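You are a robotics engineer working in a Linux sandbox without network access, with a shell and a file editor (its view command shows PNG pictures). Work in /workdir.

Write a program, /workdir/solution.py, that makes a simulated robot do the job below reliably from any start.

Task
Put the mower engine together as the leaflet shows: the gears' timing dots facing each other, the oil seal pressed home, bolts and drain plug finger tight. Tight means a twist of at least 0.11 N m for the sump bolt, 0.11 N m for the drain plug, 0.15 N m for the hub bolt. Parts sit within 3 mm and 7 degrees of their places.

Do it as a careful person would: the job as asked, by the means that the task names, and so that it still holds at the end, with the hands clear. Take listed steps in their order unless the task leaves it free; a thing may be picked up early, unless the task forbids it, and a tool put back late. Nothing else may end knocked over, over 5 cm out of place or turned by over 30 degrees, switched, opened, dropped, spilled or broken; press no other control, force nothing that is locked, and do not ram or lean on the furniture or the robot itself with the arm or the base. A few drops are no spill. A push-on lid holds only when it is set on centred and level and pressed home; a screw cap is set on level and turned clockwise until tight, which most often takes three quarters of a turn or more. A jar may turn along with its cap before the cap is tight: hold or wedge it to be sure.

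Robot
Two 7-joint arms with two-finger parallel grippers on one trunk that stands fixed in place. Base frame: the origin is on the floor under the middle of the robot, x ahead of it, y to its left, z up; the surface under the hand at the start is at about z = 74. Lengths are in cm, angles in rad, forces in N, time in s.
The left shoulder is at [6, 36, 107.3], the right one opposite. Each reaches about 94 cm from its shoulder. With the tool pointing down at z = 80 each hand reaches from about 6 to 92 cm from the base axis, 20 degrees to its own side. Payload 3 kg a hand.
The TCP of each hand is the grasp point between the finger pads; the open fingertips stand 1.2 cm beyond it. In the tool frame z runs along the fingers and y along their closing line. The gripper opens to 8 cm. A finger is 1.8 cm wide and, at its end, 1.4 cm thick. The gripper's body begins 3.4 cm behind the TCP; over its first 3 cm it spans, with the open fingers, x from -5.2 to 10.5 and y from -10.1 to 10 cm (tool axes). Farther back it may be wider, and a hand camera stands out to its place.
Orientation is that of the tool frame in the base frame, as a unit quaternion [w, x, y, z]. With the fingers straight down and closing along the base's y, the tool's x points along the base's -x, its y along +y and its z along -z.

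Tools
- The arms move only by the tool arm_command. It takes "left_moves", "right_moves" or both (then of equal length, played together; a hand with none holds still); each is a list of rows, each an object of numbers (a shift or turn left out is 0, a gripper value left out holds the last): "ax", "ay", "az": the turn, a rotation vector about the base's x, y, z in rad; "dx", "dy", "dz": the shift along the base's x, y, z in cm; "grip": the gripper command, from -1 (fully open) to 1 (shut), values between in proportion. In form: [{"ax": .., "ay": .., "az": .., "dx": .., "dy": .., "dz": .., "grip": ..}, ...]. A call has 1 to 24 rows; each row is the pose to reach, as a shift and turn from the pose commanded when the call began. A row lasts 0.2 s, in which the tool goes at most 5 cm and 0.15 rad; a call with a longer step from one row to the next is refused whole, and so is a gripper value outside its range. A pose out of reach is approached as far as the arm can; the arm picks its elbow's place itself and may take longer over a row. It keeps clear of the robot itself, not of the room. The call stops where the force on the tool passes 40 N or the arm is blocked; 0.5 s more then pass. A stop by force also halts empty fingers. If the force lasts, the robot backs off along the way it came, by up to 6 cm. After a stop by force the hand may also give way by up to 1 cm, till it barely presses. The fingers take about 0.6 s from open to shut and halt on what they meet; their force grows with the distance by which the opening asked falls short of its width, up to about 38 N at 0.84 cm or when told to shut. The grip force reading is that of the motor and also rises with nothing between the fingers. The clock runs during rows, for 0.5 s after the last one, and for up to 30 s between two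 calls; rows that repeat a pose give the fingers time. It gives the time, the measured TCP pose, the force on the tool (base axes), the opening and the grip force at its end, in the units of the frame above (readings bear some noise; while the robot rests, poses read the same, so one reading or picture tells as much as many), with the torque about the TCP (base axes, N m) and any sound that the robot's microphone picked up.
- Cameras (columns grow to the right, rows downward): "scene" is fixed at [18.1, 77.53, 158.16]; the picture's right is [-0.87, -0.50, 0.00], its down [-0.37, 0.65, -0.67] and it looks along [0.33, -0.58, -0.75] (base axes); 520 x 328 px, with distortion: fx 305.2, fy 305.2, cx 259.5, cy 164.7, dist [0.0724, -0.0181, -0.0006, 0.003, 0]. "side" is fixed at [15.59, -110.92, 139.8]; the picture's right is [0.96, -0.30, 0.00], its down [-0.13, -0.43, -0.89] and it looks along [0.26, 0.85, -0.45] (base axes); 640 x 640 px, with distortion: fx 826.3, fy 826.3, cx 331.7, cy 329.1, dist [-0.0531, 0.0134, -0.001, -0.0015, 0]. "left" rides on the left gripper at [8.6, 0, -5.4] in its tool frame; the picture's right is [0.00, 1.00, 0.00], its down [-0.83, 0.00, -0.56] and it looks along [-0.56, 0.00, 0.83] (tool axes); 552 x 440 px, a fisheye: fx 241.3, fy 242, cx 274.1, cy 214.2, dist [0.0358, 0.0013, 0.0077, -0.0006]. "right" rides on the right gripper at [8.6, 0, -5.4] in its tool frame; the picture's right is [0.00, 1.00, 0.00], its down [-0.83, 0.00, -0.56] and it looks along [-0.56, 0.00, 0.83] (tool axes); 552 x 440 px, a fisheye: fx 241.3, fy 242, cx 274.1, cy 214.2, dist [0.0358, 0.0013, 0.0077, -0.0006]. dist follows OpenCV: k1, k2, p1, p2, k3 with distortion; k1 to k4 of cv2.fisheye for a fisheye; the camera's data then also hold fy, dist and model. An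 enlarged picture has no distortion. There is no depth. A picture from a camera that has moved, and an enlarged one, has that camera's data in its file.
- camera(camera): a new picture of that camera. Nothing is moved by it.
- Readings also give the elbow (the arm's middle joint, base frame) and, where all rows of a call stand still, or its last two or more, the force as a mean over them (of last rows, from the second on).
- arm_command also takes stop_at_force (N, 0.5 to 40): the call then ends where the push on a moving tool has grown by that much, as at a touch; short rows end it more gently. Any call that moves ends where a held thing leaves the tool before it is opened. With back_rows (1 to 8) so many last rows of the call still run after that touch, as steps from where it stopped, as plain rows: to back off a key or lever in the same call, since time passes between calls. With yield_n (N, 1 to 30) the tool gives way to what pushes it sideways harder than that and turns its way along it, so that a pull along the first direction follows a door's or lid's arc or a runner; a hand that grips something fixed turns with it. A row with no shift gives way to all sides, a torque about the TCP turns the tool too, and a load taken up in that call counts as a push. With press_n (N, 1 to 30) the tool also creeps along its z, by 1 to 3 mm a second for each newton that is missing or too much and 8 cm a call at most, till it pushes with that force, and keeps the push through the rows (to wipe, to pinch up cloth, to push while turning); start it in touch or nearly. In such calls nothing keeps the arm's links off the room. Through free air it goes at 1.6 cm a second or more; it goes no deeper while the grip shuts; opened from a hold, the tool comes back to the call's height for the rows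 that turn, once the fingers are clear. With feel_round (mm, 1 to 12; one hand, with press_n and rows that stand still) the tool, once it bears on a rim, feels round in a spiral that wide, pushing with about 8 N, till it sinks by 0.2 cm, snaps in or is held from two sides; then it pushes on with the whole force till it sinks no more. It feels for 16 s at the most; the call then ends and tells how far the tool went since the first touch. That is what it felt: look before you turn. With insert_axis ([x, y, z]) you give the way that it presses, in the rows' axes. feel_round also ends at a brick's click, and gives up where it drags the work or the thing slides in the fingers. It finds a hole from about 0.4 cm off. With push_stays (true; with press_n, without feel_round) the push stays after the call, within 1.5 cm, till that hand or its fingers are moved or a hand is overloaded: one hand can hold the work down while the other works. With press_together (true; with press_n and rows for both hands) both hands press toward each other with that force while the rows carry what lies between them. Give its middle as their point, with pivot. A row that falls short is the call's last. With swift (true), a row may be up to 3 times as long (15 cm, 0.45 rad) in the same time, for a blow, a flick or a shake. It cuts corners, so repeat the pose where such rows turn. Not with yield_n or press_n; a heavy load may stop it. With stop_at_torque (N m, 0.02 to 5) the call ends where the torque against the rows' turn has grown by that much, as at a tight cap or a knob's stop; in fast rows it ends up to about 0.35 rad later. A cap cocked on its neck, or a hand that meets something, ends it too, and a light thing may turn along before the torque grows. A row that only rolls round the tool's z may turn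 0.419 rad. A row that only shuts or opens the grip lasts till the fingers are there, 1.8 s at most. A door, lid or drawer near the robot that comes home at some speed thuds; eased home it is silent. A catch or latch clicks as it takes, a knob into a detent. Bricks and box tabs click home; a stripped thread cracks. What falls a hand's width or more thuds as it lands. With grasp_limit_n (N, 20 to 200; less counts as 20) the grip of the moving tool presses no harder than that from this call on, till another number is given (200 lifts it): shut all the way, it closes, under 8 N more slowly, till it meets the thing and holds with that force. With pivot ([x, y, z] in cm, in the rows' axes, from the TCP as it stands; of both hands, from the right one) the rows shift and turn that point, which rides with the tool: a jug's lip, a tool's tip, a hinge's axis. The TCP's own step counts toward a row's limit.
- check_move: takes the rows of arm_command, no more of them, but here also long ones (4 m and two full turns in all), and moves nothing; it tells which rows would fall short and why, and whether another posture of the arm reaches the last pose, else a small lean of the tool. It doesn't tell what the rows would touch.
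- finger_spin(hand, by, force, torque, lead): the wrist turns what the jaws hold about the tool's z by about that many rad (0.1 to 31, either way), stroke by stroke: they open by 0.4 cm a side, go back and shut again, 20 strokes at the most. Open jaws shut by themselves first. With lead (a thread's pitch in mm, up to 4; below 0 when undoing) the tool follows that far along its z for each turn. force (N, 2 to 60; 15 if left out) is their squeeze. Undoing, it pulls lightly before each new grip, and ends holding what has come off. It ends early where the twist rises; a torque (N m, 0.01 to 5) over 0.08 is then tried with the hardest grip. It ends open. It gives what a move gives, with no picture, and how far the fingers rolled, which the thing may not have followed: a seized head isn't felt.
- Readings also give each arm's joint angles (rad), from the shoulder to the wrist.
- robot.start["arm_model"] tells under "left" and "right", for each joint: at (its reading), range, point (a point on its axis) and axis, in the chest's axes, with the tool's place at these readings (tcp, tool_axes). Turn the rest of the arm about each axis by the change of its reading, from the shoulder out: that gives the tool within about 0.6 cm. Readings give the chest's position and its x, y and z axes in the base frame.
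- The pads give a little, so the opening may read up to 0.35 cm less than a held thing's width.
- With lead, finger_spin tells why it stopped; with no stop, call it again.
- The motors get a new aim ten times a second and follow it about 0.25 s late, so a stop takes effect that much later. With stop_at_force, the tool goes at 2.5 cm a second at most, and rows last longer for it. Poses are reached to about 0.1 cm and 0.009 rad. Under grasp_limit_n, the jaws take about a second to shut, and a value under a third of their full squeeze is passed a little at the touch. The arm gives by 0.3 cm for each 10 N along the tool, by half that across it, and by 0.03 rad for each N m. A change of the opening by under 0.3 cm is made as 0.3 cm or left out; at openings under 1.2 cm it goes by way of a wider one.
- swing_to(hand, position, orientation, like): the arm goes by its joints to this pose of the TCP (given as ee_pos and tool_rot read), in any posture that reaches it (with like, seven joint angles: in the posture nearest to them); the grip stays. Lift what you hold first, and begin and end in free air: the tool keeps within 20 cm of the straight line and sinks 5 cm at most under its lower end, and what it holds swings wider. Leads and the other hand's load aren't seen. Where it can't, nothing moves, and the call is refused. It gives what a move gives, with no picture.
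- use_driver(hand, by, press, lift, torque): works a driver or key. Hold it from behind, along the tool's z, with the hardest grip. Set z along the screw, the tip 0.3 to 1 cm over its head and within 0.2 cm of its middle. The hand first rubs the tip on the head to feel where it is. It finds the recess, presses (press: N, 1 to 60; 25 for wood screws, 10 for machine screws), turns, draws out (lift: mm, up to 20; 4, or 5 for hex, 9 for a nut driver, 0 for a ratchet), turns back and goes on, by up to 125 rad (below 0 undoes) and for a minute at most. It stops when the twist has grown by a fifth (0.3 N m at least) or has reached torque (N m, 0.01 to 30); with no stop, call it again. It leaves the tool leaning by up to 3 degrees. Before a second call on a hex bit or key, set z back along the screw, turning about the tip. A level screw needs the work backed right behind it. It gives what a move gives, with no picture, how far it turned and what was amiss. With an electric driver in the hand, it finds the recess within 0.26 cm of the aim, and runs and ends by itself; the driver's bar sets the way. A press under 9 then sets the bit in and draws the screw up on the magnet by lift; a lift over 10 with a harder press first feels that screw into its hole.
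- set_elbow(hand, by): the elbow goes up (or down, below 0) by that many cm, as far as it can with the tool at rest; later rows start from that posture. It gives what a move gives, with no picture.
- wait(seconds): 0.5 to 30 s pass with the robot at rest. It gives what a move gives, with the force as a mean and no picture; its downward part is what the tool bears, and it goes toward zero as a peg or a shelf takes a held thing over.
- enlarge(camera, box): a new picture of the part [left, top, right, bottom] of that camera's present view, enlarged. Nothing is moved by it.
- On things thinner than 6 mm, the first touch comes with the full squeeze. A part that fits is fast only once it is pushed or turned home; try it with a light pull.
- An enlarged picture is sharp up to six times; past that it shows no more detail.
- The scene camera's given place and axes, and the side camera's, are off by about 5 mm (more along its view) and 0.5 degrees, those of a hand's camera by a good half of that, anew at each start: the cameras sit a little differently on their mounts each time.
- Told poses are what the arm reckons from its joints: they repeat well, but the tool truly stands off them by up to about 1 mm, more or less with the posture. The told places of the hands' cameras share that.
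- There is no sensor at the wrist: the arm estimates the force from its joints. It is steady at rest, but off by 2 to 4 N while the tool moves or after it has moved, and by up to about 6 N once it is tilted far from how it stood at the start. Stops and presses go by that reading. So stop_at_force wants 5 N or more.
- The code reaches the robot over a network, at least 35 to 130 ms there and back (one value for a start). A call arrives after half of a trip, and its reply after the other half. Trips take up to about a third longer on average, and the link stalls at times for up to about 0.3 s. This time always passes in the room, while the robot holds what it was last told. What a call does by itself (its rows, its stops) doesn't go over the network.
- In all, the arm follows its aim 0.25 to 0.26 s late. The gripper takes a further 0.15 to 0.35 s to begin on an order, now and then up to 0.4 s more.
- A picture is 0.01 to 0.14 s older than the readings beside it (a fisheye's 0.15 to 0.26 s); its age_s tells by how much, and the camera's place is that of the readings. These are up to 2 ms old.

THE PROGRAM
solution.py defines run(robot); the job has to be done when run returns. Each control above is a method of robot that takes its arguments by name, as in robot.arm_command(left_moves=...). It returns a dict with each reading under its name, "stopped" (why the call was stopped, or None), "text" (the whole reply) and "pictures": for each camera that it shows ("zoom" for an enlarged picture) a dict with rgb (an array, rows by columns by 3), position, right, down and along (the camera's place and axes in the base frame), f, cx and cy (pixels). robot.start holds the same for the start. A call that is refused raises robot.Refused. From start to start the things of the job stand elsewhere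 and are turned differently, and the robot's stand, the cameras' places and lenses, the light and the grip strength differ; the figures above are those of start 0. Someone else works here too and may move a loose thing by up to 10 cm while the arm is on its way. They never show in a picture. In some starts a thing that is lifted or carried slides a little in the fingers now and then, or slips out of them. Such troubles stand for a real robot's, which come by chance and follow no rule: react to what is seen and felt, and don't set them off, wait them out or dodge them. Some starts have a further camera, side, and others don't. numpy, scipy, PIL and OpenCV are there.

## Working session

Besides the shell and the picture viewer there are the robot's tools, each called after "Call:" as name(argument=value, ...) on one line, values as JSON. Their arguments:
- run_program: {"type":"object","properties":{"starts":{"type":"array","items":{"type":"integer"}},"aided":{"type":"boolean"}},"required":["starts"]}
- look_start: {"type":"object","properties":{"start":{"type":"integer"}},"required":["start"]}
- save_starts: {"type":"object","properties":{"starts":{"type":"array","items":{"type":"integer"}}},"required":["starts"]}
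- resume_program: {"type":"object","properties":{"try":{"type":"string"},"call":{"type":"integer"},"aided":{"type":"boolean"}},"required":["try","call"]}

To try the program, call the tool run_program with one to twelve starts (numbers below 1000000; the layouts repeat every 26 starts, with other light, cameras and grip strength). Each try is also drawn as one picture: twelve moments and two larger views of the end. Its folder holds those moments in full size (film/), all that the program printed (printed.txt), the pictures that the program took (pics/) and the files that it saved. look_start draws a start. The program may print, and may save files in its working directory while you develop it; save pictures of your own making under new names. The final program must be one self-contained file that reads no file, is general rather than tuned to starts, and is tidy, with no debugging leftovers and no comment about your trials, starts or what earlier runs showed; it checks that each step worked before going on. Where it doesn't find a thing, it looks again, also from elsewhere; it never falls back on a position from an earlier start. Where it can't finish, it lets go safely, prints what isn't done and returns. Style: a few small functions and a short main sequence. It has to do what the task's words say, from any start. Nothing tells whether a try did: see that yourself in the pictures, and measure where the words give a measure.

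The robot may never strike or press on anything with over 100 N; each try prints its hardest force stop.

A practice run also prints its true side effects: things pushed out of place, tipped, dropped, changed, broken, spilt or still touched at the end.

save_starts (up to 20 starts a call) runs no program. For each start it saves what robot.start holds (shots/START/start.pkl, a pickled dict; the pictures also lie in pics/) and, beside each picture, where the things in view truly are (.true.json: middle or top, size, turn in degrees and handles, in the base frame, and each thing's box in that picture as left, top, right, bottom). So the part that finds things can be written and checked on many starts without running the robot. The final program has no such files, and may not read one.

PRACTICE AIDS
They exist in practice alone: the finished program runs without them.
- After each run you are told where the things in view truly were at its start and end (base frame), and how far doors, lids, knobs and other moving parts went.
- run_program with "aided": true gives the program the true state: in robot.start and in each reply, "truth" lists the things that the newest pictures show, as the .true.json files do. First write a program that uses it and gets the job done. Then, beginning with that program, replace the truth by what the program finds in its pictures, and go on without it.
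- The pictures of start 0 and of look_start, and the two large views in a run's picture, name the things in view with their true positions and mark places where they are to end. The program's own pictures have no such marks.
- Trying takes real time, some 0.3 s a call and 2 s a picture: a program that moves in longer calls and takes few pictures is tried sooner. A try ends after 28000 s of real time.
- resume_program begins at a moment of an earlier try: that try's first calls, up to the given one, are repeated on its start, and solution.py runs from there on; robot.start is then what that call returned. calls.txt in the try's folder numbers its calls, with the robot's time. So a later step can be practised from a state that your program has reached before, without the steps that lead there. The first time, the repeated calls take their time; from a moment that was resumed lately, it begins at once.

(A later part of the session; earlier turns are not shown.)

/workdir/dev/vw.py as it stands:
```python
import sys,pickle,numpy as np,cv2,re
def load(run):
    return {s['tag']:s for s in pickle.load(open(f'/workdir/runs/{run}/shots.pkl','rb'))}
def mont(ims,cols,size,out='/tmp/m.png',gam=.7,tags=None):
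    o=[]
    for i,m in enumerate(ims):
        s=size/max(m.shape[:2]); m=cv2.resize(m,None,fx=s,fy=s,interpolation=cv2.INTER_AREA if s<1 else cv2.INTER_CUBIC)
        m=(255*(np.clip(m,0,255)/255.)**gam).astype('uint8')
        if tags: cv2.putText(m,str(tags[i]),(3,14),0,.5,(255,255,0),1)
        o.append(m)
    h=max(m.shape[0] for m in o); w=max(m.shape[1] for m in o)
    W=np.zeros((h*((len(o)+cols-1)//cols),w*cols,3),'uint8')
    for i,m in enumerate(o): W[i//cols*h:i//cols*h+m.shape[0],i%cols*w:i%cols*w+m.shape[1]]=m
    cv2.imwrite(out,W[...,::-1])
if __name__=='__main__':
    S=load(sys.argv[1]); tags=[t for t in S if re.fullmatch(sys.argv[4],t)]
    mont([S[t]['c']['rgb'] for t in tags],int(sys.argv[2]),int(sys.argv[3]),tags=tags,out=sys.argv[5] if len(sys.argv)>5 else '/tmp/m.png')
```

```bash
cd /workdir; cat src/g_survey.py; cat dev/prelude.py; cat dev/full.py; cat dev/soft.py; cat dev/build.py
```

```text
# --------------------------------------------------------------------------------------- survey

def station(scene, hands, eye, points, tilts=(0, 15), height=CRUISE):
    """Bring a camera to about above eye, facing the points; returns the hand that got there most easily."""
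    options, blocks = [], scene.blocks()
    for hand in hands:
        ways = grid(tilts, range(0, 360, 30), (0, 7, 14))
        back = unit(hand.arm.shoulder[:2] + (45, 0) - eye[:2])
        tools = np.array([pose(axes=turn(rad(yaw) * Z) @ turn(rad(tilt) * Y)) @ DOWN for tilt, yaw, _ in ways])
        tools[:, :2, 3] = eye[:2] + ways[:, 2:] * back - (tools @ hand.camera)[:, :2, 3]
        tools[:, 2, 3] = scene.level + height
        framed = np.array([hand.framed(hand.view_from(tool).pixels(points)).mean() for tool in tools])
        costs = hand_crowding(blocks, raised(tools, -3), 8, 10 * (1 - framed) + ways[:, 2] / 4)
        costs, joints = scene.reach(hand, tools, costs, blocks)
        costs += .3 * abs(joints - hand.reading('joint angles')).max(1)
        k = costs.argmin()
        options.append((costs[k] + .8 * (abs(hand.tool[1, 3]) > 55), hand, tools[k], joints[k]))
    cost, hand, tool, joints = min(options, key=lambda option: option[0])
    if cost == np.inf:
        raise Trouble('no hand can look there')
    fly(scene, hand, tool, joints)
    if height < CRUISE or hand.opening < 7.5:
        hand.move(tool, grip=8)
    return hand


def vantage(scene, hands, eye, points, *ways):
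    return station(scene, hands, eye, points, *ways).look(points)


def peek(scene, thing, shun=None):
    """Station a hand for a slanting view of a thing, from a side where little hides it and far from shun."""
    eyes, points = ring(thing.middle + 26 * Z, 13), thing.corners(0)[::3] + .1 * Z
    hidden = [np.any([model.hides(carry(inv(frame), points), carry(inv(frame), eye))
                      for model, frame in scene.screens(thing)], 0).mean() for eye in eyes]
    costs = 10 * np.array(hidden) + norm(eyes[:, :2] - (45, 0), axis=1) / 20 + scene.whim(len(eyes)) / 2
    costs += 0 if shun is None else np.maximum(0, 20 - norm((eyes - shun)[:, :2], axis=1)) / 2
    return station(scene, scene.hands, eyes[costs.argmin()], thing.corners(2.5), (0, 15, -15), 27)


def ring(middle, radius):
    return middle + radius * spins(12)[:, :3, 0]


def spot_case(views):
    """The bench frame, roughly: the crankcase stands on the largest patch of yellow."""
    xs, ys = np.arange(20, 100, .5), np.arange(-55, 55, .5)
    spots, yellow = grid(xs, ys, [BENCH_LEVEL]), 0
    for view in views:
        red, green, blue = view.sample(view.pixels(spots).reshape(len(xs), -1, 2)).reshape(-1, 3).T
        yellow += (green - blue > np.maximum(.27 * green, 2.5 * abs(red - green))) & view.sees(spots)
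    mass = cv2.GaussianBlur(cv2.blur(np.minimum(yellow, 1).astype('f4').reshape(len(xs), -1), (44, 39)), (0, 0), 6)
    frames = [flat(*spots[mass.argmax()], yaw) @ flat(*-PLATE.middle) for yaw in np.linspace(-.3, .3, 11)]
    frame = likeliest(CASE, views, frames, grid(*[np.linspace(-9, 9, 55)] * 2, (-1, 0, 1)), .33, pull=.005)
    return refine(CASE, views, frame, (.5, .5, .5, 0, 0, .03), .5)


def find_case(scene):
    views = [hand.look() for hand in scene.hands]
    for y in (0, -25, 25, None):
        frame, share = spot_case(views)
        if share > .45:
            return frame
        if y is not None:
            views = [station(scene, scene.hands, np.array([45, y]), ring(np.array([55, y, BENCH_LEVEL]), 20)).look()]
    raise Trouble('the engine is not in sight')


def fit_mount(views, bench):
    """The bench frame from pictures of the crankcase from several sides; corrects the views' mount."""
    shifts, rows, seen = grid(*[np.linspace(-1.8, 1.8, 25)] * 2, np.linspace(-1.5, 1.5, 5)), [.3 * np.eye(6)[3:]], [0 * Z]
    for view in views:
        frame = likeliest(CASE, [view], [bench], shifts, .2, pull=.01)
        frame, share = refine(CASE, [view], frame, (.3, .3, .5, 0, 0, .02), .3)
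        rows.append(3 * share ** 2 * np.c_[np.eye(3), -view.told[:3, :3]])
        seen.append(3 * share ** 2 * (frame - bench)[:3, 3])
    shift, mount = np.linalg.lstsq(np.concatenate(rows), np.concatenate(seen))[0].reshape(2, 3)
    for view in views:
        view.set_mount(view.mount + np.r_[mount, 0, 0, 0])
    frame, share = refine(CASE, views, shifted(bench, shift), (.5, .5, .5, 0, 0, .02, .3, .3, .5, .008, .008, .008), .3)
    if share < .5:
        raise Trouble('the engine does not show clearly')
    return frame


def pad_offset(view, tool, opening):
    """How far from their true place the camera sees the dark faces of the finger pads."""
    pads = Model([box(side * (opening / 2 + .066), side * (opening / 2 + 1.005), -.5, 1, 0, .75, seen='top')
                  for side in (-1, 1)], .05)
    frame = tool @ pose(axes=np.c_[Y, Z, X])
    near = likeliest(pads, [view], [frame], grid(*[np.linspace(-.4, .4, 17)] * 3), .05, pull=.1)
    seen, share = refine(pads, [view], near, (.2, .2, .2), .12)
    return (seen - frame)[:3, 3] * (share > .6)


def calibrate(scene):
    """Correct the cameras' mounts by the crankcase and the fingers; gives the bench frame and the pictures."""
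    frames, pictures, middle = [], [], carry(scene.bench, ENGINE_MIDDLE)
    for hand in scene.hands:
        views = [vantage(scene, [hand], middle + aside, ring(middle, 11), [tilt], 27)
                 for aside, tilt in (((-17, 0, 0), -10), ((0, 13, 0), 0), ((-2, 0, 0), 35), ((0, -13, 0), 0))]
        frame, whole = fit_mount(views, scene.bench), hand.look()
        for _ in range(5):
            offset = pad_offset(View(whole.lens, views[0].mount), hand.tool, hand.opening)
            views[0].mount[:3] -= offset @ whole.told[:3, :3]
            frame = refine(CASE, views, frame, (.2, .2, .2, 0, 0, .005, 0, 0, 0, .005, .005, .005), .2)[0]
        hand.mount = views[0].mount
        frames.append(frame)
        pictures += views
    return flat(*np.mean(frames, 0)[:3, 3], heading(np.mean(frames, 0)[:3, 0])), pictures


def overview(scene):
    """Pictures of the whole work area; after setbacks from other places, and close round the engine too."""
    spots = [(x, y, 0) for y, xs in ((-33, (-4, 16)), (-8, (16, -4)), (16, (-4, 16)), (41, (16, -4))) for x in xs]
    eyes = np.array(spots) * (1.6, 1.2, 0) - (7.6, 0, 0) + np.clip(3 * (scene.whim((8, 3)) - scene.whim((8, 3))), -7, 7)
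    ways = [(eye, ring(spot, 20), (0, 15), CRUISE) for eye, spot in zip(carry(scene.bench, eyes), carry(scene.bench, spots))]
    if scene.setbacks:
        middle = carry(scene.bench, ENGINE_MIDDLE)
        ways[4:4] = [(eye, ring(middle - 4 * Z, 12), (0, 15), 27) for eye in ring(middle, 10)[scene.setbacks % 3::3]]
    views = []
    for way in ways:
        with contextlib.suppress(Trouble):
            views.append(vantage(scene, scene.hands, *way))
    return views


# ===================================================================================== DEV ONLY
import pickle, time, os, sys, traceback
_print = print
def print(*a, **k):
    with open('log.txt', 'a') as g: _print(*a, file=g)
    if a and str(a[0]).startswith(('TROUBLE', 'Not done', 'Done', 'SUM')): _print(*a, flush=True)
np.set_printoptions(precision=3, suppress=True, linewidth=200)
def _show(T): return f'{T[:3,3]-_S["origin"]} yaw {np.degrees(heading(T[:3,0])):.1f} axis {T[:3,2]}'
_S = dict(origin=np.zeros(3), n=0, k=0, fits=[], verbose=True)
class Logged:
    def __init__(s, robot, start=None):
        s._r, s.Refused, s.start = robot, robot.Refused, start or robot.start
    def __getattr__(s, name):
        f = getattr(s._r, name)
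        def call(**kw):
            w0 = time.time()
            try: r = f(**kw)
            except s.Refused as e:
                print('   REFUSED', name, {k: v for k, v in kw.items() if not k.endswith('moves')}, e); raise
            _S['n'] += 1; _S['last'] = r if 't' in r else _S.get('last', {})
            if name in ('enlarge', 'camera'):
                if r.get('truth'):
                    with open('truth.pkl', 'ab') as g: pickle.dump((_S['n'], r['truth']), g)
                for p in r['pictures'].values(): p['call'] = _S['n']
                return r
            h = kw.get('hand') or ('left' if 'left_moves' in kw else 'right')
            notes = [l for l in r['text'].split('\n') if not l.startswith(('left_', 'right_', 't:', 'chest', 'stops so')) and 'joints allow' not in l]
            if name == 'check_move': print('   check', notes); return r
            if _S['verbose'] or notes:
                R = Rotation.from_quat(np.roll(r[h + '_tool_rot'], -1)).as_matrix()
                rows = kw.get(h + '_moves'); opt = {k: v for k, v in kw.items() if not k.endswith('moves') and k not in ('hand', 'position', 'orientation', 'like')}
                ask = '' if not rows else f'{len(rows)}x' + str([round(rows[-1].get(k, 0), 2) for k in ('dx', 'dy', 'dz', 'ax', 'ay', 'az')]) + (f' g{4-4*rows[-1]["grip"]:.1f}' if 'grip' in rows[-1] else '')
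                jd = f' dq {np.abs(np.array(kw["like"])-r[h+"_joint angles"]).max():.2f} q {r[h+"_joint angles"]}' if 'like' in kw else ''
                print(f'   {_S["n"]} t{r["t"]:.0f} {name[:5]} {h[0]} {ask} {opt or ""} -> {np.round(np.array(r[h+"_ee_pos"])-_S["origin"],2).tolist()} side {np.degrees(heading(R[:,0])):.0f} tilt {np.degrees(np.arccos(min(1,-R[2,2]))):.1f} F{r[h+"_wrist_force"]} M{r[h+"_ft_torque"]} o{r[h+"_opening"]} g{r[h+"_grasp_force"]}{jd} w{time.time()-w0:.0f}', *[n[:260] for n in notes])
            return r
        return call
def _name(model):
    return next((k for k, m in MODELS.items() if m is model), 'case' if model is CASE else 'other')
def _overlay(view, model, T, screens):
    im = np.ascontiguousarray((255 * (view.rgb / 255.) ** .7).astype('u1'))
    P, n = view.model_edges(model, T, screens)
    if len(P):
        px = view.pixels(P); sc = view.scale(T[:3, 3]); off, ok = view.match(px, n, max(2, .05 * sc))
        for u, o, f in zip(px, off, ok):
            cv2.circle(im, (int(u[0] * 16), int(u[1] * 16)), 14, (0, 255, 0) if f and abs(o) < max(1, .025 * sc) else (255, 0, 255), -1, cv2.LINE_AA, 4)
    return im
_refine = refine
def refine(model, views, frame, slack, reach=.3, screens=(), *a, **k):
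    T, share = _refine(model, views, frame, slack, reach, screens, *a, **k)
    if _S.get('quiet'): return T, share
    _S['k'] += 1; tag = f'fit_{_S["n"]:04d}_{_S["k"]:03d}_{_name(model).replace(" ", "")}'
    print(f'  {tag} share {share:.2f} at {_show(T)} moved {T[:3,3]-frame[:3,3]} turned {np.degrees(rotation_between(frame,T))}')
    cv2.imwrite(tag + '.jpg', _overlay(views[-1], model, T, screens)[..., ::-1], [1, 85])
    return T, share
_look = Hand.look
def _logged_look(s, *a, **k):
    v = _look(s, *a, **k)
    with open('views.pkl', 'ab') as f: pickle.dump(dict(call=_S['n'], hand=s.name, tool=s.tool, opening=s.opening, mount=s.mount.copy(), lens={k: x for k, x in v.lens.items() if k != 'rgb'}), f)
    return v
Hand.look = _logged_look
def truth(robot, *names):
    r = robot.camera(camera='scene')
    seen = {(t['name'], tuple(t['centre'])): t for t in (r.get('truth') or [])}
    print('  TRUTH', [(t['name'], np.round(np.array(t['centre']) - _S['origin'], 2).tolist(), t['yaw'] + 90, t['tilt']) for t in seen.values() if any(n in t['name'] for n in names)])
def checkpoint(scene, **extra):
    things = [(t.kind, t.frame, t.seated, None if t.kind != 'obstacle' else [(p.circles, p.low, p.high) for p in t.model.prisms]) for t in scene.things]
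    pickle.dump(dict(n=_S['n'], bench=scene.bench, bare=scene.bare, things=things, mounts=[h.mount for h in scene.hands], extra=extra), open(f'state_{_S["n"]:04d}.pkl', 'wb'))
    print('CHECKPOINT', _S['n'], extra)
def load_scene(st, hands):
    for h, m in zip(hands, st['mounts']): h.mount = m
    scene = Scene(hands); scene.place_engine(st['bench']); scene.bare = st.get('bare')
    for kind, frame, seated, prisms in st['things'][2:]:
        t = Thing(kind, frame, LEAFLET if kind == 'leaflet' else prisms and Model([Prism(*p, seen='') for p in prisms])); t.seated = seated; scene.things.append(t)
    return scene
def restore(robot, path):
    st = pickle.load(open(path, 'rb')); _S['n'] = st['n']; _S['origin'] = st['bench'][:3, 3]
    robot = Logged(robot, pickle.load(open(os.path.dirname(path) + '/start.pkl', 'rb')))
    readings = dict(robot.start); hands = [Hand(robot, n, readings) for n in ('left', 'right')]
    scene = load_scene(st, hands)
    hands[0].call('wait', seconds=.5)
    for h in hands: h.aim = h.tool
    return robot, scene
def _arg(a): return f'{a.kind}@{np.round(a.middle - _S["origin"], 1).tolist()}' + ('' if a.upright else f'/{np.degrees(tilt_of(a.frame)):.0f}') if isinstance(a, Thing) else a if isinstance(a, str) else f'{a.hand.name} cost {a.cost:.1f} w{a.width} o{a.opening} to {np.round(a.seat[:3,3]-_S["origin"],1).tolist()}/{np.degrees(tilt_of(a.seat)):.0f}' if isinstance(a, Plan) else f'{a:.2f}' if isinstance(a, float) else ''
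def _trace(name, after=None):
    f = globals()[name]
    def g(scene, *a, **k):
        print('>>', name, _S['n'], f't{_S.get("last", {}).get("t", 0):.0f}', *map(_arg, a)); r = f(scene, *a, **k)
        if after: after(scene, r, *a)
        return r
    globals()[name] = g
def _done(scene, r, *a):
    truth(scene.hands[0].robot, '' if not a else (a[0] if isinstance(a[0], str) else a[0].kind).split()[0]) if _S.get('aided') else 0
    checkpoint(scene, after=list(map(_arg, a)))
def _stock(scene, r, *a):
    print('STOCK', [_arg(t) for t in scene.things[2:] if not t.seated and t.kind != 'obstacle'], sum(t.kind == 'obstacle' for t in scene.things)); checkpoint(scene, after='stock')
_trace('install', _done); _trace('tighten', _done); _trace('press_seal', _done); _trace('take_stock', _stock)
_trace('gauge', lambda scene, r, hand, thing, *a: print(f'GAUGE {thing.kind} {r[0][2,3]-thing.place[2]:.2f} z {r[0][2,3]-scene.level:.2f} share {r[1]:.2f}'))
_trace('approach', lambda scene, r, *a: r or print('REPLAN'))
for _n in ('pick', 'insert', 'shift', 'nudge', 'set_down', 'push', 'withdraw', 'reseat_dowel'): _trace(_n)
_twist = Hand.twist
def _tw(s, *a):
    r = _twist(s, *a); print(f'TWIST {r:.2f}'); return r
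Hand.twist = _tw
_place = Scene.place_engine
def _p(s, b): _S['origin'] = b[:3, 3]; print('BENCH', b[:3, 3], np.degrees(heading(b[:3, 0]))); _place(s, b)
Scene.place_engine = _p
def _quietly(f):
    def g(*a, **k):
        q = _S.get('quiet'); _S['quiet'] = True
        try: return f(*a, **k)
        finally: _S['quiet'] = q
    return g
Survey.find = _quietly(Survey.find); calibrate = _quietly(calibrate); find_case = _quietly(find_case)
_halo = halo
def halo(*a):
    _S['halo'] = r = _halo(*a); return r
_confirm = Survey.confirm
def _c(s, thing, *a):
    _S['quiet'] = False; r = _confirm(s, thing, *a); _S['quiet'] = True; print('CONFIRM', _arg(thing) + 'L' * thing.lying, r, f'halo {_S.get("halo", 0):.2f}'); return r
Survey.confirm = _c
_identify = _quietly(identify)
def identify(scene, thing, views):
    lead = _arg(thing); r = _identify(scene, thing, views); _S['k'] += 1
    print('EXAMINE', _S['n'], lead, '->', _arg(thing), f'score {r:.2f} halo {_S["halo"]:.2f}', 'buried' * bool(buried(scene, thing)))
    for j, v in enumerate(views): cv2.imwrite(f'fit_{_S["n"]:04d}_{_S["k"]:03d}{j}_id{thing.kind.replace(" ", "")}.jpg', _overlay(v, thing.model, thing.frame, scene.screens(thing))[..., ::-1], [1, 85])
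    return r
_leads = Survey.leads
def _l(s, kind):
    r = _leads(s, kind); print('LEADS', kind, 'trail', np.round(s.scene.trail - _S['origin'], 1), [np.round(p - _S['origin']).astype(int).tolist() for p in r[:8]]); return r
Survey.leads = _l
_withdraw = withdraw
def withdraw(scene):
    _withdraw(scene)
    if _S.get('aided') and scene.task: truth(scene.hands[0].robot, scene.task.split()[0])
_run = run
def begin(robot):
    pickle.dump({k: v for k, v in robot.start.items()} | {'pictures': {k: v for k, v in robot.start['pictures'].items() if k in ('left', 'right')}}, open('start.pkl', 'wb'))
    _S['aided'] = bool(robot.start.get('truth'))
    return Logged(robot)
def run(robot):
    try: _run(begin(robot))
    except Exception: print('TROUBLE crash', _tb())
    print('SUM', f't{_S["last"]["t"]:.0f}', _S['n'], 'calls', f'cpu {time.process_time():.0f}', [l.strip()[9:] for l in open('log.txt') if l.startswith('Trouble')])
def _tb():
    t, e, tb = sys.exc_info()
    return f'{t.__name__}: {e} @ ' + ' < '.join(f'{f.name}:{f.lineno}' for f in traceback.extract_tb(tb)[::-1] if f.name != 'g')[:300]

ATTEMPTS = 4
FORCED = .1
_rng = np.random.default_rng(int(time.time() * 1000) % 2 ** 31)
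_ferry, _swing = ferry, Hand.glide
def ferry(scene, hand, goal, joints):
    _S['drop_in'] = _rng.integers(1, 6) if not scene.setbacks and _rng.random() < FORCED and hand.load.kind != 'cover' else 0
    try: _ferry(scene, hand, goal, joints)
    finally: _S['drop_in'] = 0
def _sw(hand, *a):
    r = _swing(hand, *a)
    if _S.get('drop_in'):
        _S['drop_in'] -= 1
        if not _S['drop_in']:
            thing, hand.load = hand.load, None; hand.grip(hand.opening + 1.2); hand.load, hand.origin = thing, None
            raise Trouble(f'the {thing.kind} was let fall at {np.round((hand.tool @ inv(hand.grasp))[:3, 3] - _S["origin"]).astype(int).tolist()}')
    return r
Hand.glide = _sw
def run(robot):
    robot = begin(robot); readings = dict(robot.start); failed = []
    scene = Scene([Hand(robot, name, readings) for name in ('left', 'right')])
    try:
        persist(set_up, scene)
        for kind in list(FITS):
            try:
                scene.task = kind
                while scene.seats(kind): persist(install, scene, kind)
                if kind == 'seal': persist(press_seal, scene, next(t for t in scene.things if t.kind == kind))
            except Exception as e:
                print('TROUBLE', kind, str(e) if isinstance(e, Trouble) else _tb()); failed.append(kind)
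                with contextlib.suppress(Trouble): withdraw(scene)
                FITS[kind] = FITS[kind]._replace(seats=[])
                if kind == 'cover': break
    except Exception: print('TROUBLE crash', _tb())
    print('SUM', f't{_S["last"]["t"]:.0f}', _S['n'], 'calls', f'cpu {time.process_time():.0f}', 'FAILED', failed, [l.strip()[13:] for l in open('log.txt') if l.startswith('Trouble')])
"""build.py [experiment.py ...]: solution.py = src (+ prelude + experiment files)"""
import sys,glob
s=''.join(open(f).read() for f in sorted(glob.glob('/workdir/src/[a-z]_*.py')))
if len(sys.argv)>1: s+=open('/workdir/dev/prelude.py').read()+''.join('\n'+open('/workdir/dev/'+f).read() for f in sys.argv[1:])
compile(s,'solution.py','exec'); open('/workdir/solution.py','w').write(s); print(len(s.split('\n')),'lines')
```

```bash
cd /workdir; cat dev/hard.sh; dev/hard.sh 047 | cut -c1-260 | head -40; cat src/b_models.py | head -90
```

```text
#!/bin/sh
# hard contacts of a run
for d in /workdir/runs/$1*; do grep -nE 'passed its limit|leant on|blocked' $d/log.txt | sed -E "s/M\[[^]]*\]//; s/\{[^}]*\}//; s/[0-9]+x\[[^]]*\]//; s/^[0-9]+: +/${d##*start} /; s/stopped in row.*passed its limit//; s/\(the readings.*//; s/hardest press.*//" | cut -c1-170; done
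14 368 t913 arm_c r   -> [12.37, -9.88, 1.42] side -50 tilt 0.4 F[-0.5, 0.1, -1.5]  o4.28 g0.0 w1 the right forearm leant on something, up to 10 N
14 369 t915 arm_c r  g0.0  -> [12.37, -9.91, 1.55] side -50 tilt 0.3 F[0.6, -0.2, -0.9]  o0.0 g18.8 w1 the right forearm leant on something, up to 22 N
14 370 t916 arm_c r  g4.2  -> [12.46, -9.84, 1.58] side -50 tilt 0.5 F[-1.1, -0.2, 0.1]  o4.22 g0.0 w1 the right forearm leant on something, up to 20 N
14 371 t919 arm_c r   -> [12.27, -9.82, 33.7] side -50 tilt 0.3 F[-0.2, -0.5, -1.8]  o4.22 g0.0 w2 the right forearm leant on something, up to 16 N
14 527 t1292 arm_c r   -> [-1.89, -6.35, 9.27] side 105 tilt 0.4 F[1.5, 0.0, -1.9]  o0.88 g36.6 w3  at 40 N 
14 1270 t2868 arm_c r   -> [23.01, 7.95, 5.03] side 171 tilt 30.4 F[-2.0, 0.9, 0.0]  o1.5 g0.0 w6 the right forearm leant on something, up to 45 N 
14 1271 t2869 arm_c r   -> [23.16, 8.14, 5.21] side 170 tilt 31.0 F[-0.9, 0.1, -1.4]  o1.5 g0.0 w8 the right forearm leant on something, up to 45 N 
14 1272 t2871 arm_c r   -> [23.14, 8.15, 33.87] side 170 tilt 30.9 F[1.4, 0.0, 1.2]  o1.5 g0.1 w5 the right forearm leant on something, up to 8 N 
17 740 t1678 arm_c l   -> [4.5, 8.91, 12.95] side -9 tilt 0.3 F[0.4, 0.0, -1.1]  o1.18 g45.5 w8  at 40 N 
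18 809 t1879 arm_c l   -> [5.19, 9.29, 13.72] side -165 tilt 68.5 F[5.8, -1.6, -0.6]  o1.2 g31.9 w7  at 44 N 
19 1237 t2788 arm_c l  g0.0  -> [-2.72, 5.4, 14.29] side -126 tilt 3.9 F[-0.2, 0.8, -1.0]  o2.7 g0.1 w13  at 49 N 
19 1246 t2802 arm_c l   -> [-2.94, 6.19, 14.65] side -129 tilt 3.1 F[0.1, 0.2, -0.1]  o2.87 g0.1 w1  at 49 N 
19 1257 t2819 arm_c l   -> [-3.19, 5.49, 13.92] side -121 tilt 1.8 F[-0.5, 0.6, 0.6]  o1.74 g40.2 w8  at 40 N 
19 1268 t2836 arm_c l   -> [-3.21, 5.46, 14.73] side -127 tilt 1.7 F[-0.8, 0.8, -1.3]  o2.96 g0.0 w1  at 40 N 
19 1273 t2845 arm_c l   -> [-2.96, 5.87, 13.8] side -126 tilt 0.1 F[0.5, 1.0, -0.1]  o1.57 g39.9 w10  at 40 N 
19 1301 t2889 arm_c l   -> [-3.06, 5.72, 13.71] side -124 tilt 0.8 F[-0.2, -0.7, -0.3]  o1.74 g39.7 w9  at 40 N 


# --------------------------------------------------------------------------------------- models
# The bench frame has its origin on the bench top under the crankshaft; the cylinder points along x.

BOLT_HOLES = [(-8.03, -4.90), (4.50, 8.965), (4.29, -4.81), (-6.30, 7.866)]
DOWEL_HOLES = [(-1.924, -6.307), (-.872, 11.05)]
CAM, GOVERNOR, STRAINER, DRAIN = (0, 5.4), (-5.01, 4.04), (-5.39, -2.40), (-2.98, 5.79)
ENGINE_MIDDLE = (-1, 2, 8)


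def wall(grown=0.):
    return [(*at, radius + grown) for at, radius in
            (((0, 0), 5.79), (CAM, 5.08), (GOVERNOR, 3.18), (STRAINER, 2.98))]


def ears(holes, radius, high, bore):
    return [disc(radius, 0, high, bore, at, seen='top') for at in holes]


PLATE = box(-10.18, 8.37, -8.38, 12.77, 0, .6, seen='')
CRANK = [disc(1.25, 7, 13.9, seen='side'), disc(1.1, 13.9, 18., seen='side'), disc(.96, 18., 18.15, .61, seen='top')]
CASE = Model([Prism(wall(), 0, 8, .78, seen='top'), *ears(BOLT_HOLES, .985, 8, .435), *ears(DOWEL_HOLES, .985, 8, .53),
              *CRANK, PLATE, disc(4, 0, 6.25, seen=''), disc(1.5, 0, 7, seen=''),
              disc(1.44, 0, 7.22, 1.17, STRAINER, seen='top'), disc(.8, 0, 7, at=GOVERNOR, seen=''),
              disc(.35, 7, 10, at=GOVERNOR, seen='side'),
              box(5.6, 8.5, -3, 3, 0, 7, seen=''), box(8.3, 12.15, -3.9, 3.9, 0, 7.6, seen=''),
              *(disc(.55, 0, 1.1, at=(x, y), seen='') for x in (-9.48, 7.67) for y in (-7.68, 12.07))], .25)
RACKS = Model([box(-7.7, -4.2, -39.2, -19.4, 0, 4.75), box(-15.2, -11.7, -35.4, -27.3, 0, 1.35),
               box(-1.15, 2.2, -16.15, -12.45, 0, 3.), box(7, 10.6, 29.4, 33, 0, 2.1),
               box(4.8, 5.9, -36.8, -16.8, 0, 1.2), box(11.1, 12.2, -36.8, -16.8, 0, 1.2),
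               box(5.9, 11.1, -27.6, -26, 0, .4), disc(1.7, 0, 1.4, at=(-13.5, -21.3)),
               disc(1.2, 0, 2.2, at=(-13.5, -21.3))], .4)


def flange_bolt(tip, radius, length, flange, head, top):
    return Model([disc(tip, 0, .24, seen='bottom'), disc(radius, .24, length, seen='side bottom'),
                  disc(flange, length, length + .18, seen='top bottom'),
                  hexagon(head, length + .18, top, seen='top')], .08)


MODELS = {
    'crank gear': Model([Gear(18, rad(10), [(1.577, .164), (1.8, .134), (1.98, .06)], 0, 1.2),
                         disc(1.554, 1.2, 2.19, 1.267, seen='top side')]),
    'camshaft': Model([disc(.55, 0, .15, seen=''), disc(.7, .15, 1.6, seen='bottom'), disc(1.3, 1.6, 4.7, seen=''),
                       Gear(36, rad(5), [(3.33, .174), (3.6, .132), (3.767, .048)], 4.7, 5.8),
                       disc(.72, 5.8, 7.85, seen='top side'), disc(.525, 7.85, 8, seen='top')], .1),
    'strainer': Model([disc(.92, 0, .08, seen=''), disc(1, .08, 2.92), disc(.92, 2.92, 3, seen='top')], .1),
    'governor gear': Model([Gear(16, 0, [(1.377, .152), (1.6, .119), (1.773, .057)], 0, 1.17),
                            disc(.796, 1.17, 2.05, .374)], .1),
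    'washer': Model([disc(1.9, 0, .3, 1.28)]),
    'spool': Model([disc(1, 0, .23), disc(.65, .23, 1.31), disc(.55, 1.31, 1.41, seen='top')], .1),
    'dowel': Model([disc(.35, 0, .15, seen=''), disc(.5, .15, 2.25), disc(.35, 2.25, 2.4, seen='top')], .08),
    'gasket': Model([Prism(wall(.04), 0, .12, .87, seen='top'), *ears(BOLT_HOLES, 1.02, .12, .43),
                     *ears(DOWEL_HOLES, 1.02, .12, .5)], .25),
    'cover': Model([Prism(wall(-.4), 0, 2.96, seen='top'), Prism(wall(), 0, 1.06, seen=''),
                    *ears(BOLT_HOLES, .985, 2.96, .453), *ears(DOWEL_HOLES, .985, 1.06, .537),
                    disc(2.18, 2.96, 5.28, 1.77, seen='top side'), disc(1.9, 2.96, 4.65, 1.27, seen='top'),
                    disc(1.08, 2.96, 3.46, .65, DRAIN, seen='top')], .2),
    'sump bolt': flange_bolt(.26, .385, 4.2, .84, 1.25, 5.19),
    'drain plug': Model([disc(.6, 0, 1.2, seen='side bottom'), disc(1.14, 1.2, 1.37, seen='top bottom'),
                         hexagon(1.68, 1.37, 2.15, seen='top')], .1),
    'seal': Model([disc(1.69, 0, .76, 1.275)]),
    'pulley': Model([disc(2.4, 0, .15, 1.125, seen='bottom'), disc(1.6, .15, 1.65, 1.125, seen=''),
                     disc(2.4, 1.65, 1.8, 1.125, seen='top')]),
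    'hub': Model([disc(1.6, 0, 2.45, 1.125, seen='bottom side'), disc(2.6, 2.45, 3.12, .53),
                  disc(2.52, 3.12, 3.2, .62, seen='top')]),
    'hub bolt': flange_bolt(.33, .47, 2.38, 1.1, 1.62, 3.38),
}

HAND_BODY = [box(-2.1, 2.1, -10.1, 10.1, -5, -3.4), box(-2.6, 2.6, -10.1, 10.1, -7, -5),
             box(-3.15, 3.15, -10.1, 10.1, -10.5, -7), box(-5.25, -2, -1.7, 1.7, -8.2, -4.4)]
HAND_REAR = [box(8.3, 10.9, -1.3, 1.3, -6, -4.8), box(7.5, 10.9, -1.3, 1.3, -8.4, -6), box(3, 7.5, -.8, .8, -9.8, -7.),
             disc(4.4, -16, -10.5), box(-3, 3, -8.5, -2, -14.5, -10.7)]
BODY_SKIN = Model(HAND_BODY + HAND_REAR).skin(.9)


def fingers(opening):
    steps = ((0, 1.4, -.6, 1.2), (.3, 2.1, -1.5, -.6), (.8, 2.7, -3.4, -1.5))
    return [box(-.9, .9, side * (opening / 2 + inner), side * (opening / 2 + outer), low, high)
            for side in (-1, 1) for inner, outer, low, high in steps]
```

```bash
cd /workdir; grep -n "BENCH\|STOCK" runs/047_start14/log.txt | head -5 | cut -c1-700; dev/lg 047_start14 360 372 . 330 | grep -v fit_ ; dev/lg 047_start14 1262 1273 . 330 | grep -v fit_; cat runs/047_start14/printed.txt | tail -5 | cut -c1-600
```

```text
1:BENCH [ 52.628 -17.636  73.728] 1.4543634988983767
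27:BENCH [ 53.022 -17.113  74.016] 0.06116371627073235
99:STOCK ['leaflet@[27.5, 2.5, 13.0]', 'gasket@[9.6, -29.1, 1.3]', 'cover@[-1.4, 24.0, 2.7]', 'camshaft@[20.9, 32.1, 4.1]', 'pulley@[17.1, 22.5, 0.8]', 'crank gear@[12.7, 14.6, 1.2]', 'washer@[-13.6, -21.4, 1.6]', 'governor gear@[19.4, 0.0, 1.0]', 'seal@[22.5, 6.4, 0.3]', 'drain plug@[-6.0, -37.4, 4.6]', 'strainer@[-2.4, -33.4, 1.6]', 'spool@[19.1, 40.4, 0.5]', 'sump bolt@[-15.0, -10.3, 0.7]/83', 'sump bolt@[-17.0, -3.9, 0.6]/84', 'sump bolt@[-15.7, 0.8, 0.7]/84', 'sump bolt@[7.9, -39.3, 0.6]/84', 'hub bolt@[16.5, -10.5, 0.9]/74', 'dowel@[-14.9, -39.5, 1.2]', 'dowel@[-8.1, -8.1, 1.8]'] 5
301:STOCK ['leaflet@[27.5, 3.0, 13.0]', 'gasket@[9.7, -29.1, 1.2]', 'cover@[-1.3, 24.0, 2.6]', 'pulley@[17.0, 22.5, 0.6]', 'seal@[22.6, 6.3, 0.3]', 'drain plug@[-6.0, -37.4, 4.6]', 'spool@[19.2, 40.6, 0.5]', 'sump bolt@[-15.7, 0.8, 0.7]/84', 'sump bolt@[7.9, -39.2, 0.7]/84', 'sump bolt@[-17.0, -3.9, 0.7]/83', 'sump bolt@[-15.4, -10.3, 0.7]/83', 'hub bolt@[16.5, -10.6, 0.8]/74', 'dowel@[-14.9, -39.4, 1.2]', 'dowel@[-8.1, -8.2, 2.0]', 'washer@[-18.1, -20.3, 0.1]'] 3
365:STOCK ['leaflet@[27.5, 2.5, 13.0]', 'gasket@[9.7, -29.1, 1.4]', 'cover@[-1.3, 23.9, 2.7]', 'hub@[36.6, 30.8, 1.8]', 'pulley@[17.1, 22.5, 0.8]', 'seal@[22.5, 6.3, 0.5]', 'drain plug@[-6.0, -37.4, 4.8]', 'spool@[19.2, 40.5, 0.5]', 'sump bolt@[-17.0, -3.9, 0.7]/83', 'sump bolt@[-15.0, -10.3, 0.7]/84', 'sump bolt@[-15.7, 0.8, 0.6]/84', 'sump bolt@[7.8, -39.3, 0.7]/83', 'hub bolt@[16.4, -10.6, 0.9]/74', 'dowel@[-8.1, -8.2, 2.0]', 'dowel@[-14.8, -39.4, 1.2]', 'washer@[11.4, -6.3, 0.1]'] 2
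 360 t902 arm_c r 2x[0.0,0.0,0.0] g8.0 -> [12.26,-9.89,33.98] side -50 tilt 0.5 F[-1.5,1.0,-1.2] o7.99 g0.0 w1
 362 t904 arm_c r 8x[0.01,0.02,-21.71] -> [12.28,-9.82,12.19] side -50 tilt 0.5 F[-0.7,1.9,0.2] o7.99 g0.1 w1
 364 t906 arm_c r 3x[-0.03,0.05,-1.29] -> [12.2,-9.74,10.95] side -50 tilt 0.5 F[0.6,0.0,-0.5] o7.99 g0.1 w1
 365 t909 arm_c r 9x[0.0,0.0,-6.2] {'saf': 10.0} -> [12.22,-9.75,4.74] side -50 tilt 0.5 F[-1.4,-0.3,-1.4] o7.99 g0.0 w2
>> shift 366 t909 washer@[12.1,-9.6,0.3] right cost 8.2 wNone o4.25 to [-0.0,40.0,0.0]/0
>> pick 366 t909 washer@[12.1,-9.6,0.3] right cost 8.2 wNone o4.25 to [-0.0,40.0,0.0]/0
 367 t911 arm_c r 2x[0.0,0.0,0.0] g4.2 -> [12.21,-9.75,4.74] side -50 tilt 0.5 F[-1.4,-0.3,-1.4] o4.28 g0.0 w1
 368 t913 arm_c r 9x[0.03,-0.01,-3.45] {'saf': 10.0} -> [12.37,-9.88,1.42] side -50 tilt 0.4 F[-0.5,0.1,-1.5] o4.28 g0.0 w1 the right forearm leant on something,up to 10 N
 369 t915 arm_c r 2x[0.0,0.0,0.0] g0.0 {'grasp_limit_n': 200} -> [12.37,-9.91,1.55] side -50 tilt 0.3 F[0.6,-0.2,-0.9] o0.0 g18.8 w1 the right forearm leant on something,up to 22 N
 370 t916 arm_c r 2x[0.0,0.0,0.0] g4.2 -> [12.46,-9.84,1.58] side -50 tilt 0.5 F[-1.1,-0.2,0.1] o4.22 g0.0 w1 the right forearm leant on something,up to 20 N
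Trouble: the fingers missed the washer.
>> withdraw 370 t916
 371 t919 arm_c r 12x[0.0,0.0,32.38] -> [12.27,-9.82,33.7] side -50 tilt 0.3 F[-0.2,-0.5,-1.8] o4.22 g0.0 w2 the right forearm leant on something,up to 16 N
>> take_stock 371 t919
 372 t922 swing r -> [-13.15,-38.09,33.94] side -150 tilt 0.2 F[-1.6,0.1,-1.1] o4.22 g0.0 dq 0.01 w2
 1262 t2858 arm_c r 2x[0.0,0.0,0.0] g8.0 -> [22.08,7.44,34.0] side 171 tilt 29.9 F[0.4,0.8,-0.8] o7.96 g0.1 w1
 1264 t2860 arm_c r 8x[0.66,0.22,-20.98] -> [22.78,7.65,12.97] side 171 tilt 29.9 F[0.3,-0.1,-0.2] o7.96 g0.2 w1
 1266 t2861 arm_c r 3x[-0.06,0.18,-2.01] -> [22.71,7.79,11.04] side 171 tilt 29.9 F[-1.5,0.0,-1.0] o7.96 g0.0 w1
 1267 t2864 arm_c r 8x[0.0,0.0,-5.45] {'saf': 10.0} -> [22.69,7.82,5.49] side 171 tilt 29.9 F[-2.4,1.7,1.2] o7.96 g0.1 w2
>> pick 1268 t2864 seal@[22.5,6.4,0.6] right cost 8.6 w0.55 o1.4500000000000002 to [0.0,0.0,17.9]/0
 1269 t2866 arm_c r 2x[0.0,0.0,0.0] g1.5 -> [22.69,7.81,5.5] side 171 tilt 29.9 F[-2.3,1.8,1.2] o1.5 g0.1 w1
 1270 t2868 arm_c r 9x[0.0,0.02,-3.49] {'saf': 10.0} -> [23.01,7.95,5.03] side 171 tilt 30.4 F[-2.0,0.9,0.0] o1.5 g0.0 w6 the right forearm leant on something,up to 45 N hardest press of base,trunk or arm so far: 45 N stopped in row 4 (right hand): the arm was blocked (forearm on something outside)
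 1271 t2869 arm_c r 8x[-0.27,-0.1,-2.97,-0.0,0.01,-0.0] {'saf': 10.0} -> [23.16,8.14,5.21] side 170 tilt 31.0 F[-0.9,0.1,-1.4] o1.5 g0.0 w8 the right forearm leant on something,up to 45 N hardest press of base,trunk or arm so far: 45 N stopped in row 3 (right hand): the arm was blocked (forearm on something outside)
Trouble: the fingers did not get down to the seal.
>> withdraw 1271 t2869
 1272 t2871 arm_c r 11x[0.0,0.0,28.79] -> [23.14,8.15,33.87] side 170 tilt 30.9 F[1.4,0.0,1.2] o1.5 g0.1 w5 the right forearm leant on something,up to 8 N hardest press of base,trunk or arm so far: 45 N
>> take_stock 1272 t2871
 1273 t2874 swing r -> [-7.45,-44.17,34.01] side 150 tilt 15.2 F[-1.3,-0.2,-0.1] o1.5 g0.0 dq 0.03 w1 hardest press of base,trunk or arm so far: 45 N
Done: the engine is together.
SUM t3519 1581 calls cpu 619 ['the washer slipped out.', 'the washer slipped out.', 'the fingers missed the washer.', 'the fingers did not get down to the seal.', 'the hub is not in sight.']
```

```bash
cd /workdir; cat dev/dry.py
```

```text
"""offline dry run of the planning: actions teleport"""
from lib import *
def first_stocks():
    runs={}
    for p in sorted(glob.glob('/workdir/runs/0*_start*')):
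        m=re.match(r'(\d+)_start(\d+)$',p.split('/')[-1])
        if m and int(m[1])>=34 and glob.glob(p+'/state_*') and os.path.exists(p+'/start.pkl'):
            n=min(int(q[-8:-4]) for q in glob.glob(p+'/state_*'))
            if n<140 and state(p.split('/')[-1],n)['extra'].get('after')=='stock': runs[int(m[2])]=(p.split('/')[-1],n)
    return runs
def seat_it(scene,t,seat):
    t.frame,t.seated=seat,True
    if t.kind in THREADED: t.frame=raised(t.frame,THREADS[t.kind].home+scene.level-t.place[2])
def upto(run,n,stop):
    scene=offline(run,n)
    for kind in FITS:
        if kind==stop: break
        for t,seat in zip(scene.loose(kind),scene.seats(kind)): seat_it(scene,t,seat)
    return scene
def settle(scene,t,frame):
    t.frame=frame; m=t.middle; tilt=t.model.settled(tilt_of(frame)) if t.model.radius<5 else 0
    if abs(tilt-tilt_of(frame))>.05:
        t.frame=flat(0,0,scene.floor(t.foot),heading(frame[:3,2]))@t.model.tipped(tilt); t.frame=shifted(t.frame,(m-t.middle)*(1,1,0))
def dry(scene,kind,things=None,most=8):
    out=[]
    for _ in range(most):
        ts,seats=things or scene.loose(kind),scene.seats(kind)
        if not ts: return out+['MISSING'],False
        options=[(plan,t) for t in ts for seat in seats if (plan:=scene.plan(t,seat))]
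        if options:
            plan,t=min(options,key=lambda o:o[0].cost)
            if plan.cost>6: out.append(f'cost {plan.cost:.1f}')
            seat_it(scene,t,min(seats,key=lambda seat:norm((seat-plan.seat)[:3,3]))); return out,True
        for t,plan,action in ways_out(scene,ts):
            if plan: break
        else: return out+[f'NONE {rel(scene,ts[0].frame)[:3,3].round(1)}'],False
        if action is nudge:
            w=unit((plan.seat-t.frame)[:3,3]); out.append(f'nudge {plan.cost:.1f} {w[:2].round(1)} o{plan.opening}'); f=shifted(t.frame,3.2*w); t.frame=f; settle(scene,t,raised(f,scene.floor(t.foot)-t.foot[2]))
        else:
            out.append(f'{"shift" if t.kind==kind else "shift "+t.kind} {plan.cost:.1f} {np.degrees(tilt_of(t.frame)):.0f}>{np.degrees(tilt_of(plan.seat)):.0f}'); settle(scene,t,plan.seat)
    return out+['ENDLESS'],False
if __name__=='__main__':
    runs=first_stocks()
    for s in [int(a) for a in sys.argv[1].split(',')]:
        if s not in runs: continue
        scene=offline(*runs[s]); res=[]; t0=time.time()
        for kind in FITS:
            while scene.seats(kind):
                out,ok=dry(scene,kind)
                if out: res.append(f'{kind}: '+', '.join(out))
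                if not ok:
                    t=(scene.loose(kind) or [None])[0]
                    if t is None: t=Thing(kind,scene.seats(kind)[0]); scene.things.append(t)
                    seat_it(scene,t,scene.seats(kind)[0])
        print(s,res,f'{time.time()-t0:.0f}s',flush=True)
```

```bash
cd /workdir; dev/lg 047_start14 358 360 swing 330; dev/lg 047_start14 1258 1262 swing 330; cat dev/lib.py | head -60; grep -ln "FOREARM" dev/*.py; grep -c "leant on" runs/04*/log.txt | grep -v ":0"
```

```text
 359 t901 swing r -> [12.27,-9.9,33.95] side -50 tilt 0.4 F[-0.8,-0.4,-1.5] o7.99 g0.1 dq 0.04 w1
 1261 t2856 swing r -> [22.08,7.42,33.99] side 171 tilt 29.9 F[0.4,0.5,-0.9] o2.99 g0.1 dq 0.03 w2
"""dev: load all src modules into one namespace + drawing helpers"""
import sys,glob,pickle,re,time
sys.path.insert(0,'/workdir/dev')
for f in sorted(glob.glob('/workdir/src/[a-y]_*.py')):
    exec(compile(open(f).read(),f,'exec'),globals())
from vw import load,mont
np.set_printoptions(precision=3,suppress=True,linewidth=170)
def qpose(s): q=s['q']; return pose(s['p'],Rotation.from_quat([q[1],q[2],q[3],q[0]]).as_matrix())
def overlay(view,items,screens=(),crop=None,size=None):
    im=view.rgb.copy()
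    allp=[]
    k=1 if crop is None else 2
    im=cv2.resize(im,None,fx=k,fy=k,interpolation=cv2.INTER_CUBIC)
    for model,T in items:
        P,n=view.model_edges(model,T,screens)
        if not len(P): continue
        px=view.pixels(P); off,ok=view.match(px,n,max(2,.05*view.scale(T[:3,3]))); allp.append(px)
        for u,o,f in zip(px,off,ok):
            u=(u+.5)*k-.5
            cv2.circle(im,(int(u[0]*16),int(u[1]*16)),12,(0,255,0) if f and abs(o)<max(1,.025*view.scale(T[:3,3])) else (255,0,255),-1,cv2.LINE_AA,4)
    if crop is not None and allp:
        p=np.concatenate(allp)*k; c=(p.min(0)+p.max(0))/2; h=(p.max(0)-p.min(0)).max()/2*crop+10
        im=cv2.getRectSubPix(im,(int(2*h),int(2*h)),tuple(map(float,c)))
    return im
def show(T): return f'{T[:3,3]} yaw {np.degrees(heading(T[:3,0])):.2f} axis {T[:3,2]}'
import json
def truths(n):
    T={}
    for f in glob.glob(f'/workdir/shots/{n}/pics/*.true.json'):
        d=json.load(open(f))
        for t in (d if isinstance(d,list) else d['things']): T[(t['name'],tuple(t['centre']))]=t
    return list(T.values())
def true_bench(n):
    g=[t for t in truths(n) if 'gasket' in t['name']][0]['centre']; return flat(g[0]-8.1,g[1]+26.6,74)
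def start(n): return pickle.load(open(f'/workdir/shots/{n}/start.pkl','rb'))
import os
def run_views(run, mounts=None):
    """call number -> View of each look of a run"""
    d=rundir(run); logs=[]
    with open(d+'/views.pkl','rb') as f:
        while True:
            try: logs.append(pickle.load(f))
            except EOFError: break
    pics=[(p,json.load(open(p[:-4]+'.json'))) for p in sorted(glob.glob(d+'/pics/*.png'),key=lambda p:int(p.split('/')[-1].split('_')[0])) if re.search('zoom|left|right',p.split('/')[-1])]
    out={}
    for l in logs[::-1]:
        while pics:
            p,j=pics.pop()
            if np.allclose(j['position'],l['lens']['position'],atol=.02) and abs(j['f']-l['lens']['f'])<.5: break
        else: raise KeyError(l['call'])
        v=View({**l['lens'],'rgb':np.ascontiguousarray(cv2.imread(p)[...,::-1])},l['mount'],[(Model(HAND_BODY+fingers(l['opening'])),l['tool'])])
        v.tool,v.hand,v.call=l['tool'],l['hand'],l['call']; out[l['call']]=v
    return dict(sorted(out.items()))
def state(run,n): return pickle.load(open(rundir(run)+f'/state_{n:04d}.pkl','rb'))
def survey_run(n): return sorted(glob.glob(f'/workdir/runs/03[4-9]_start{n}'))[-1].split('/')[-1]
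def rundir(run): return sorted(glob.glob(f'/workdir/runs/{run}*'),key=len)[0]
class _FakeRobot:
    Refused=RuntimeError
    def __init__(s,start): s.start=start
def offline(run,n):
dev/t_b6.py
runs/046_start38/log.txt:13
runs/047_start14/log.txt:7
```

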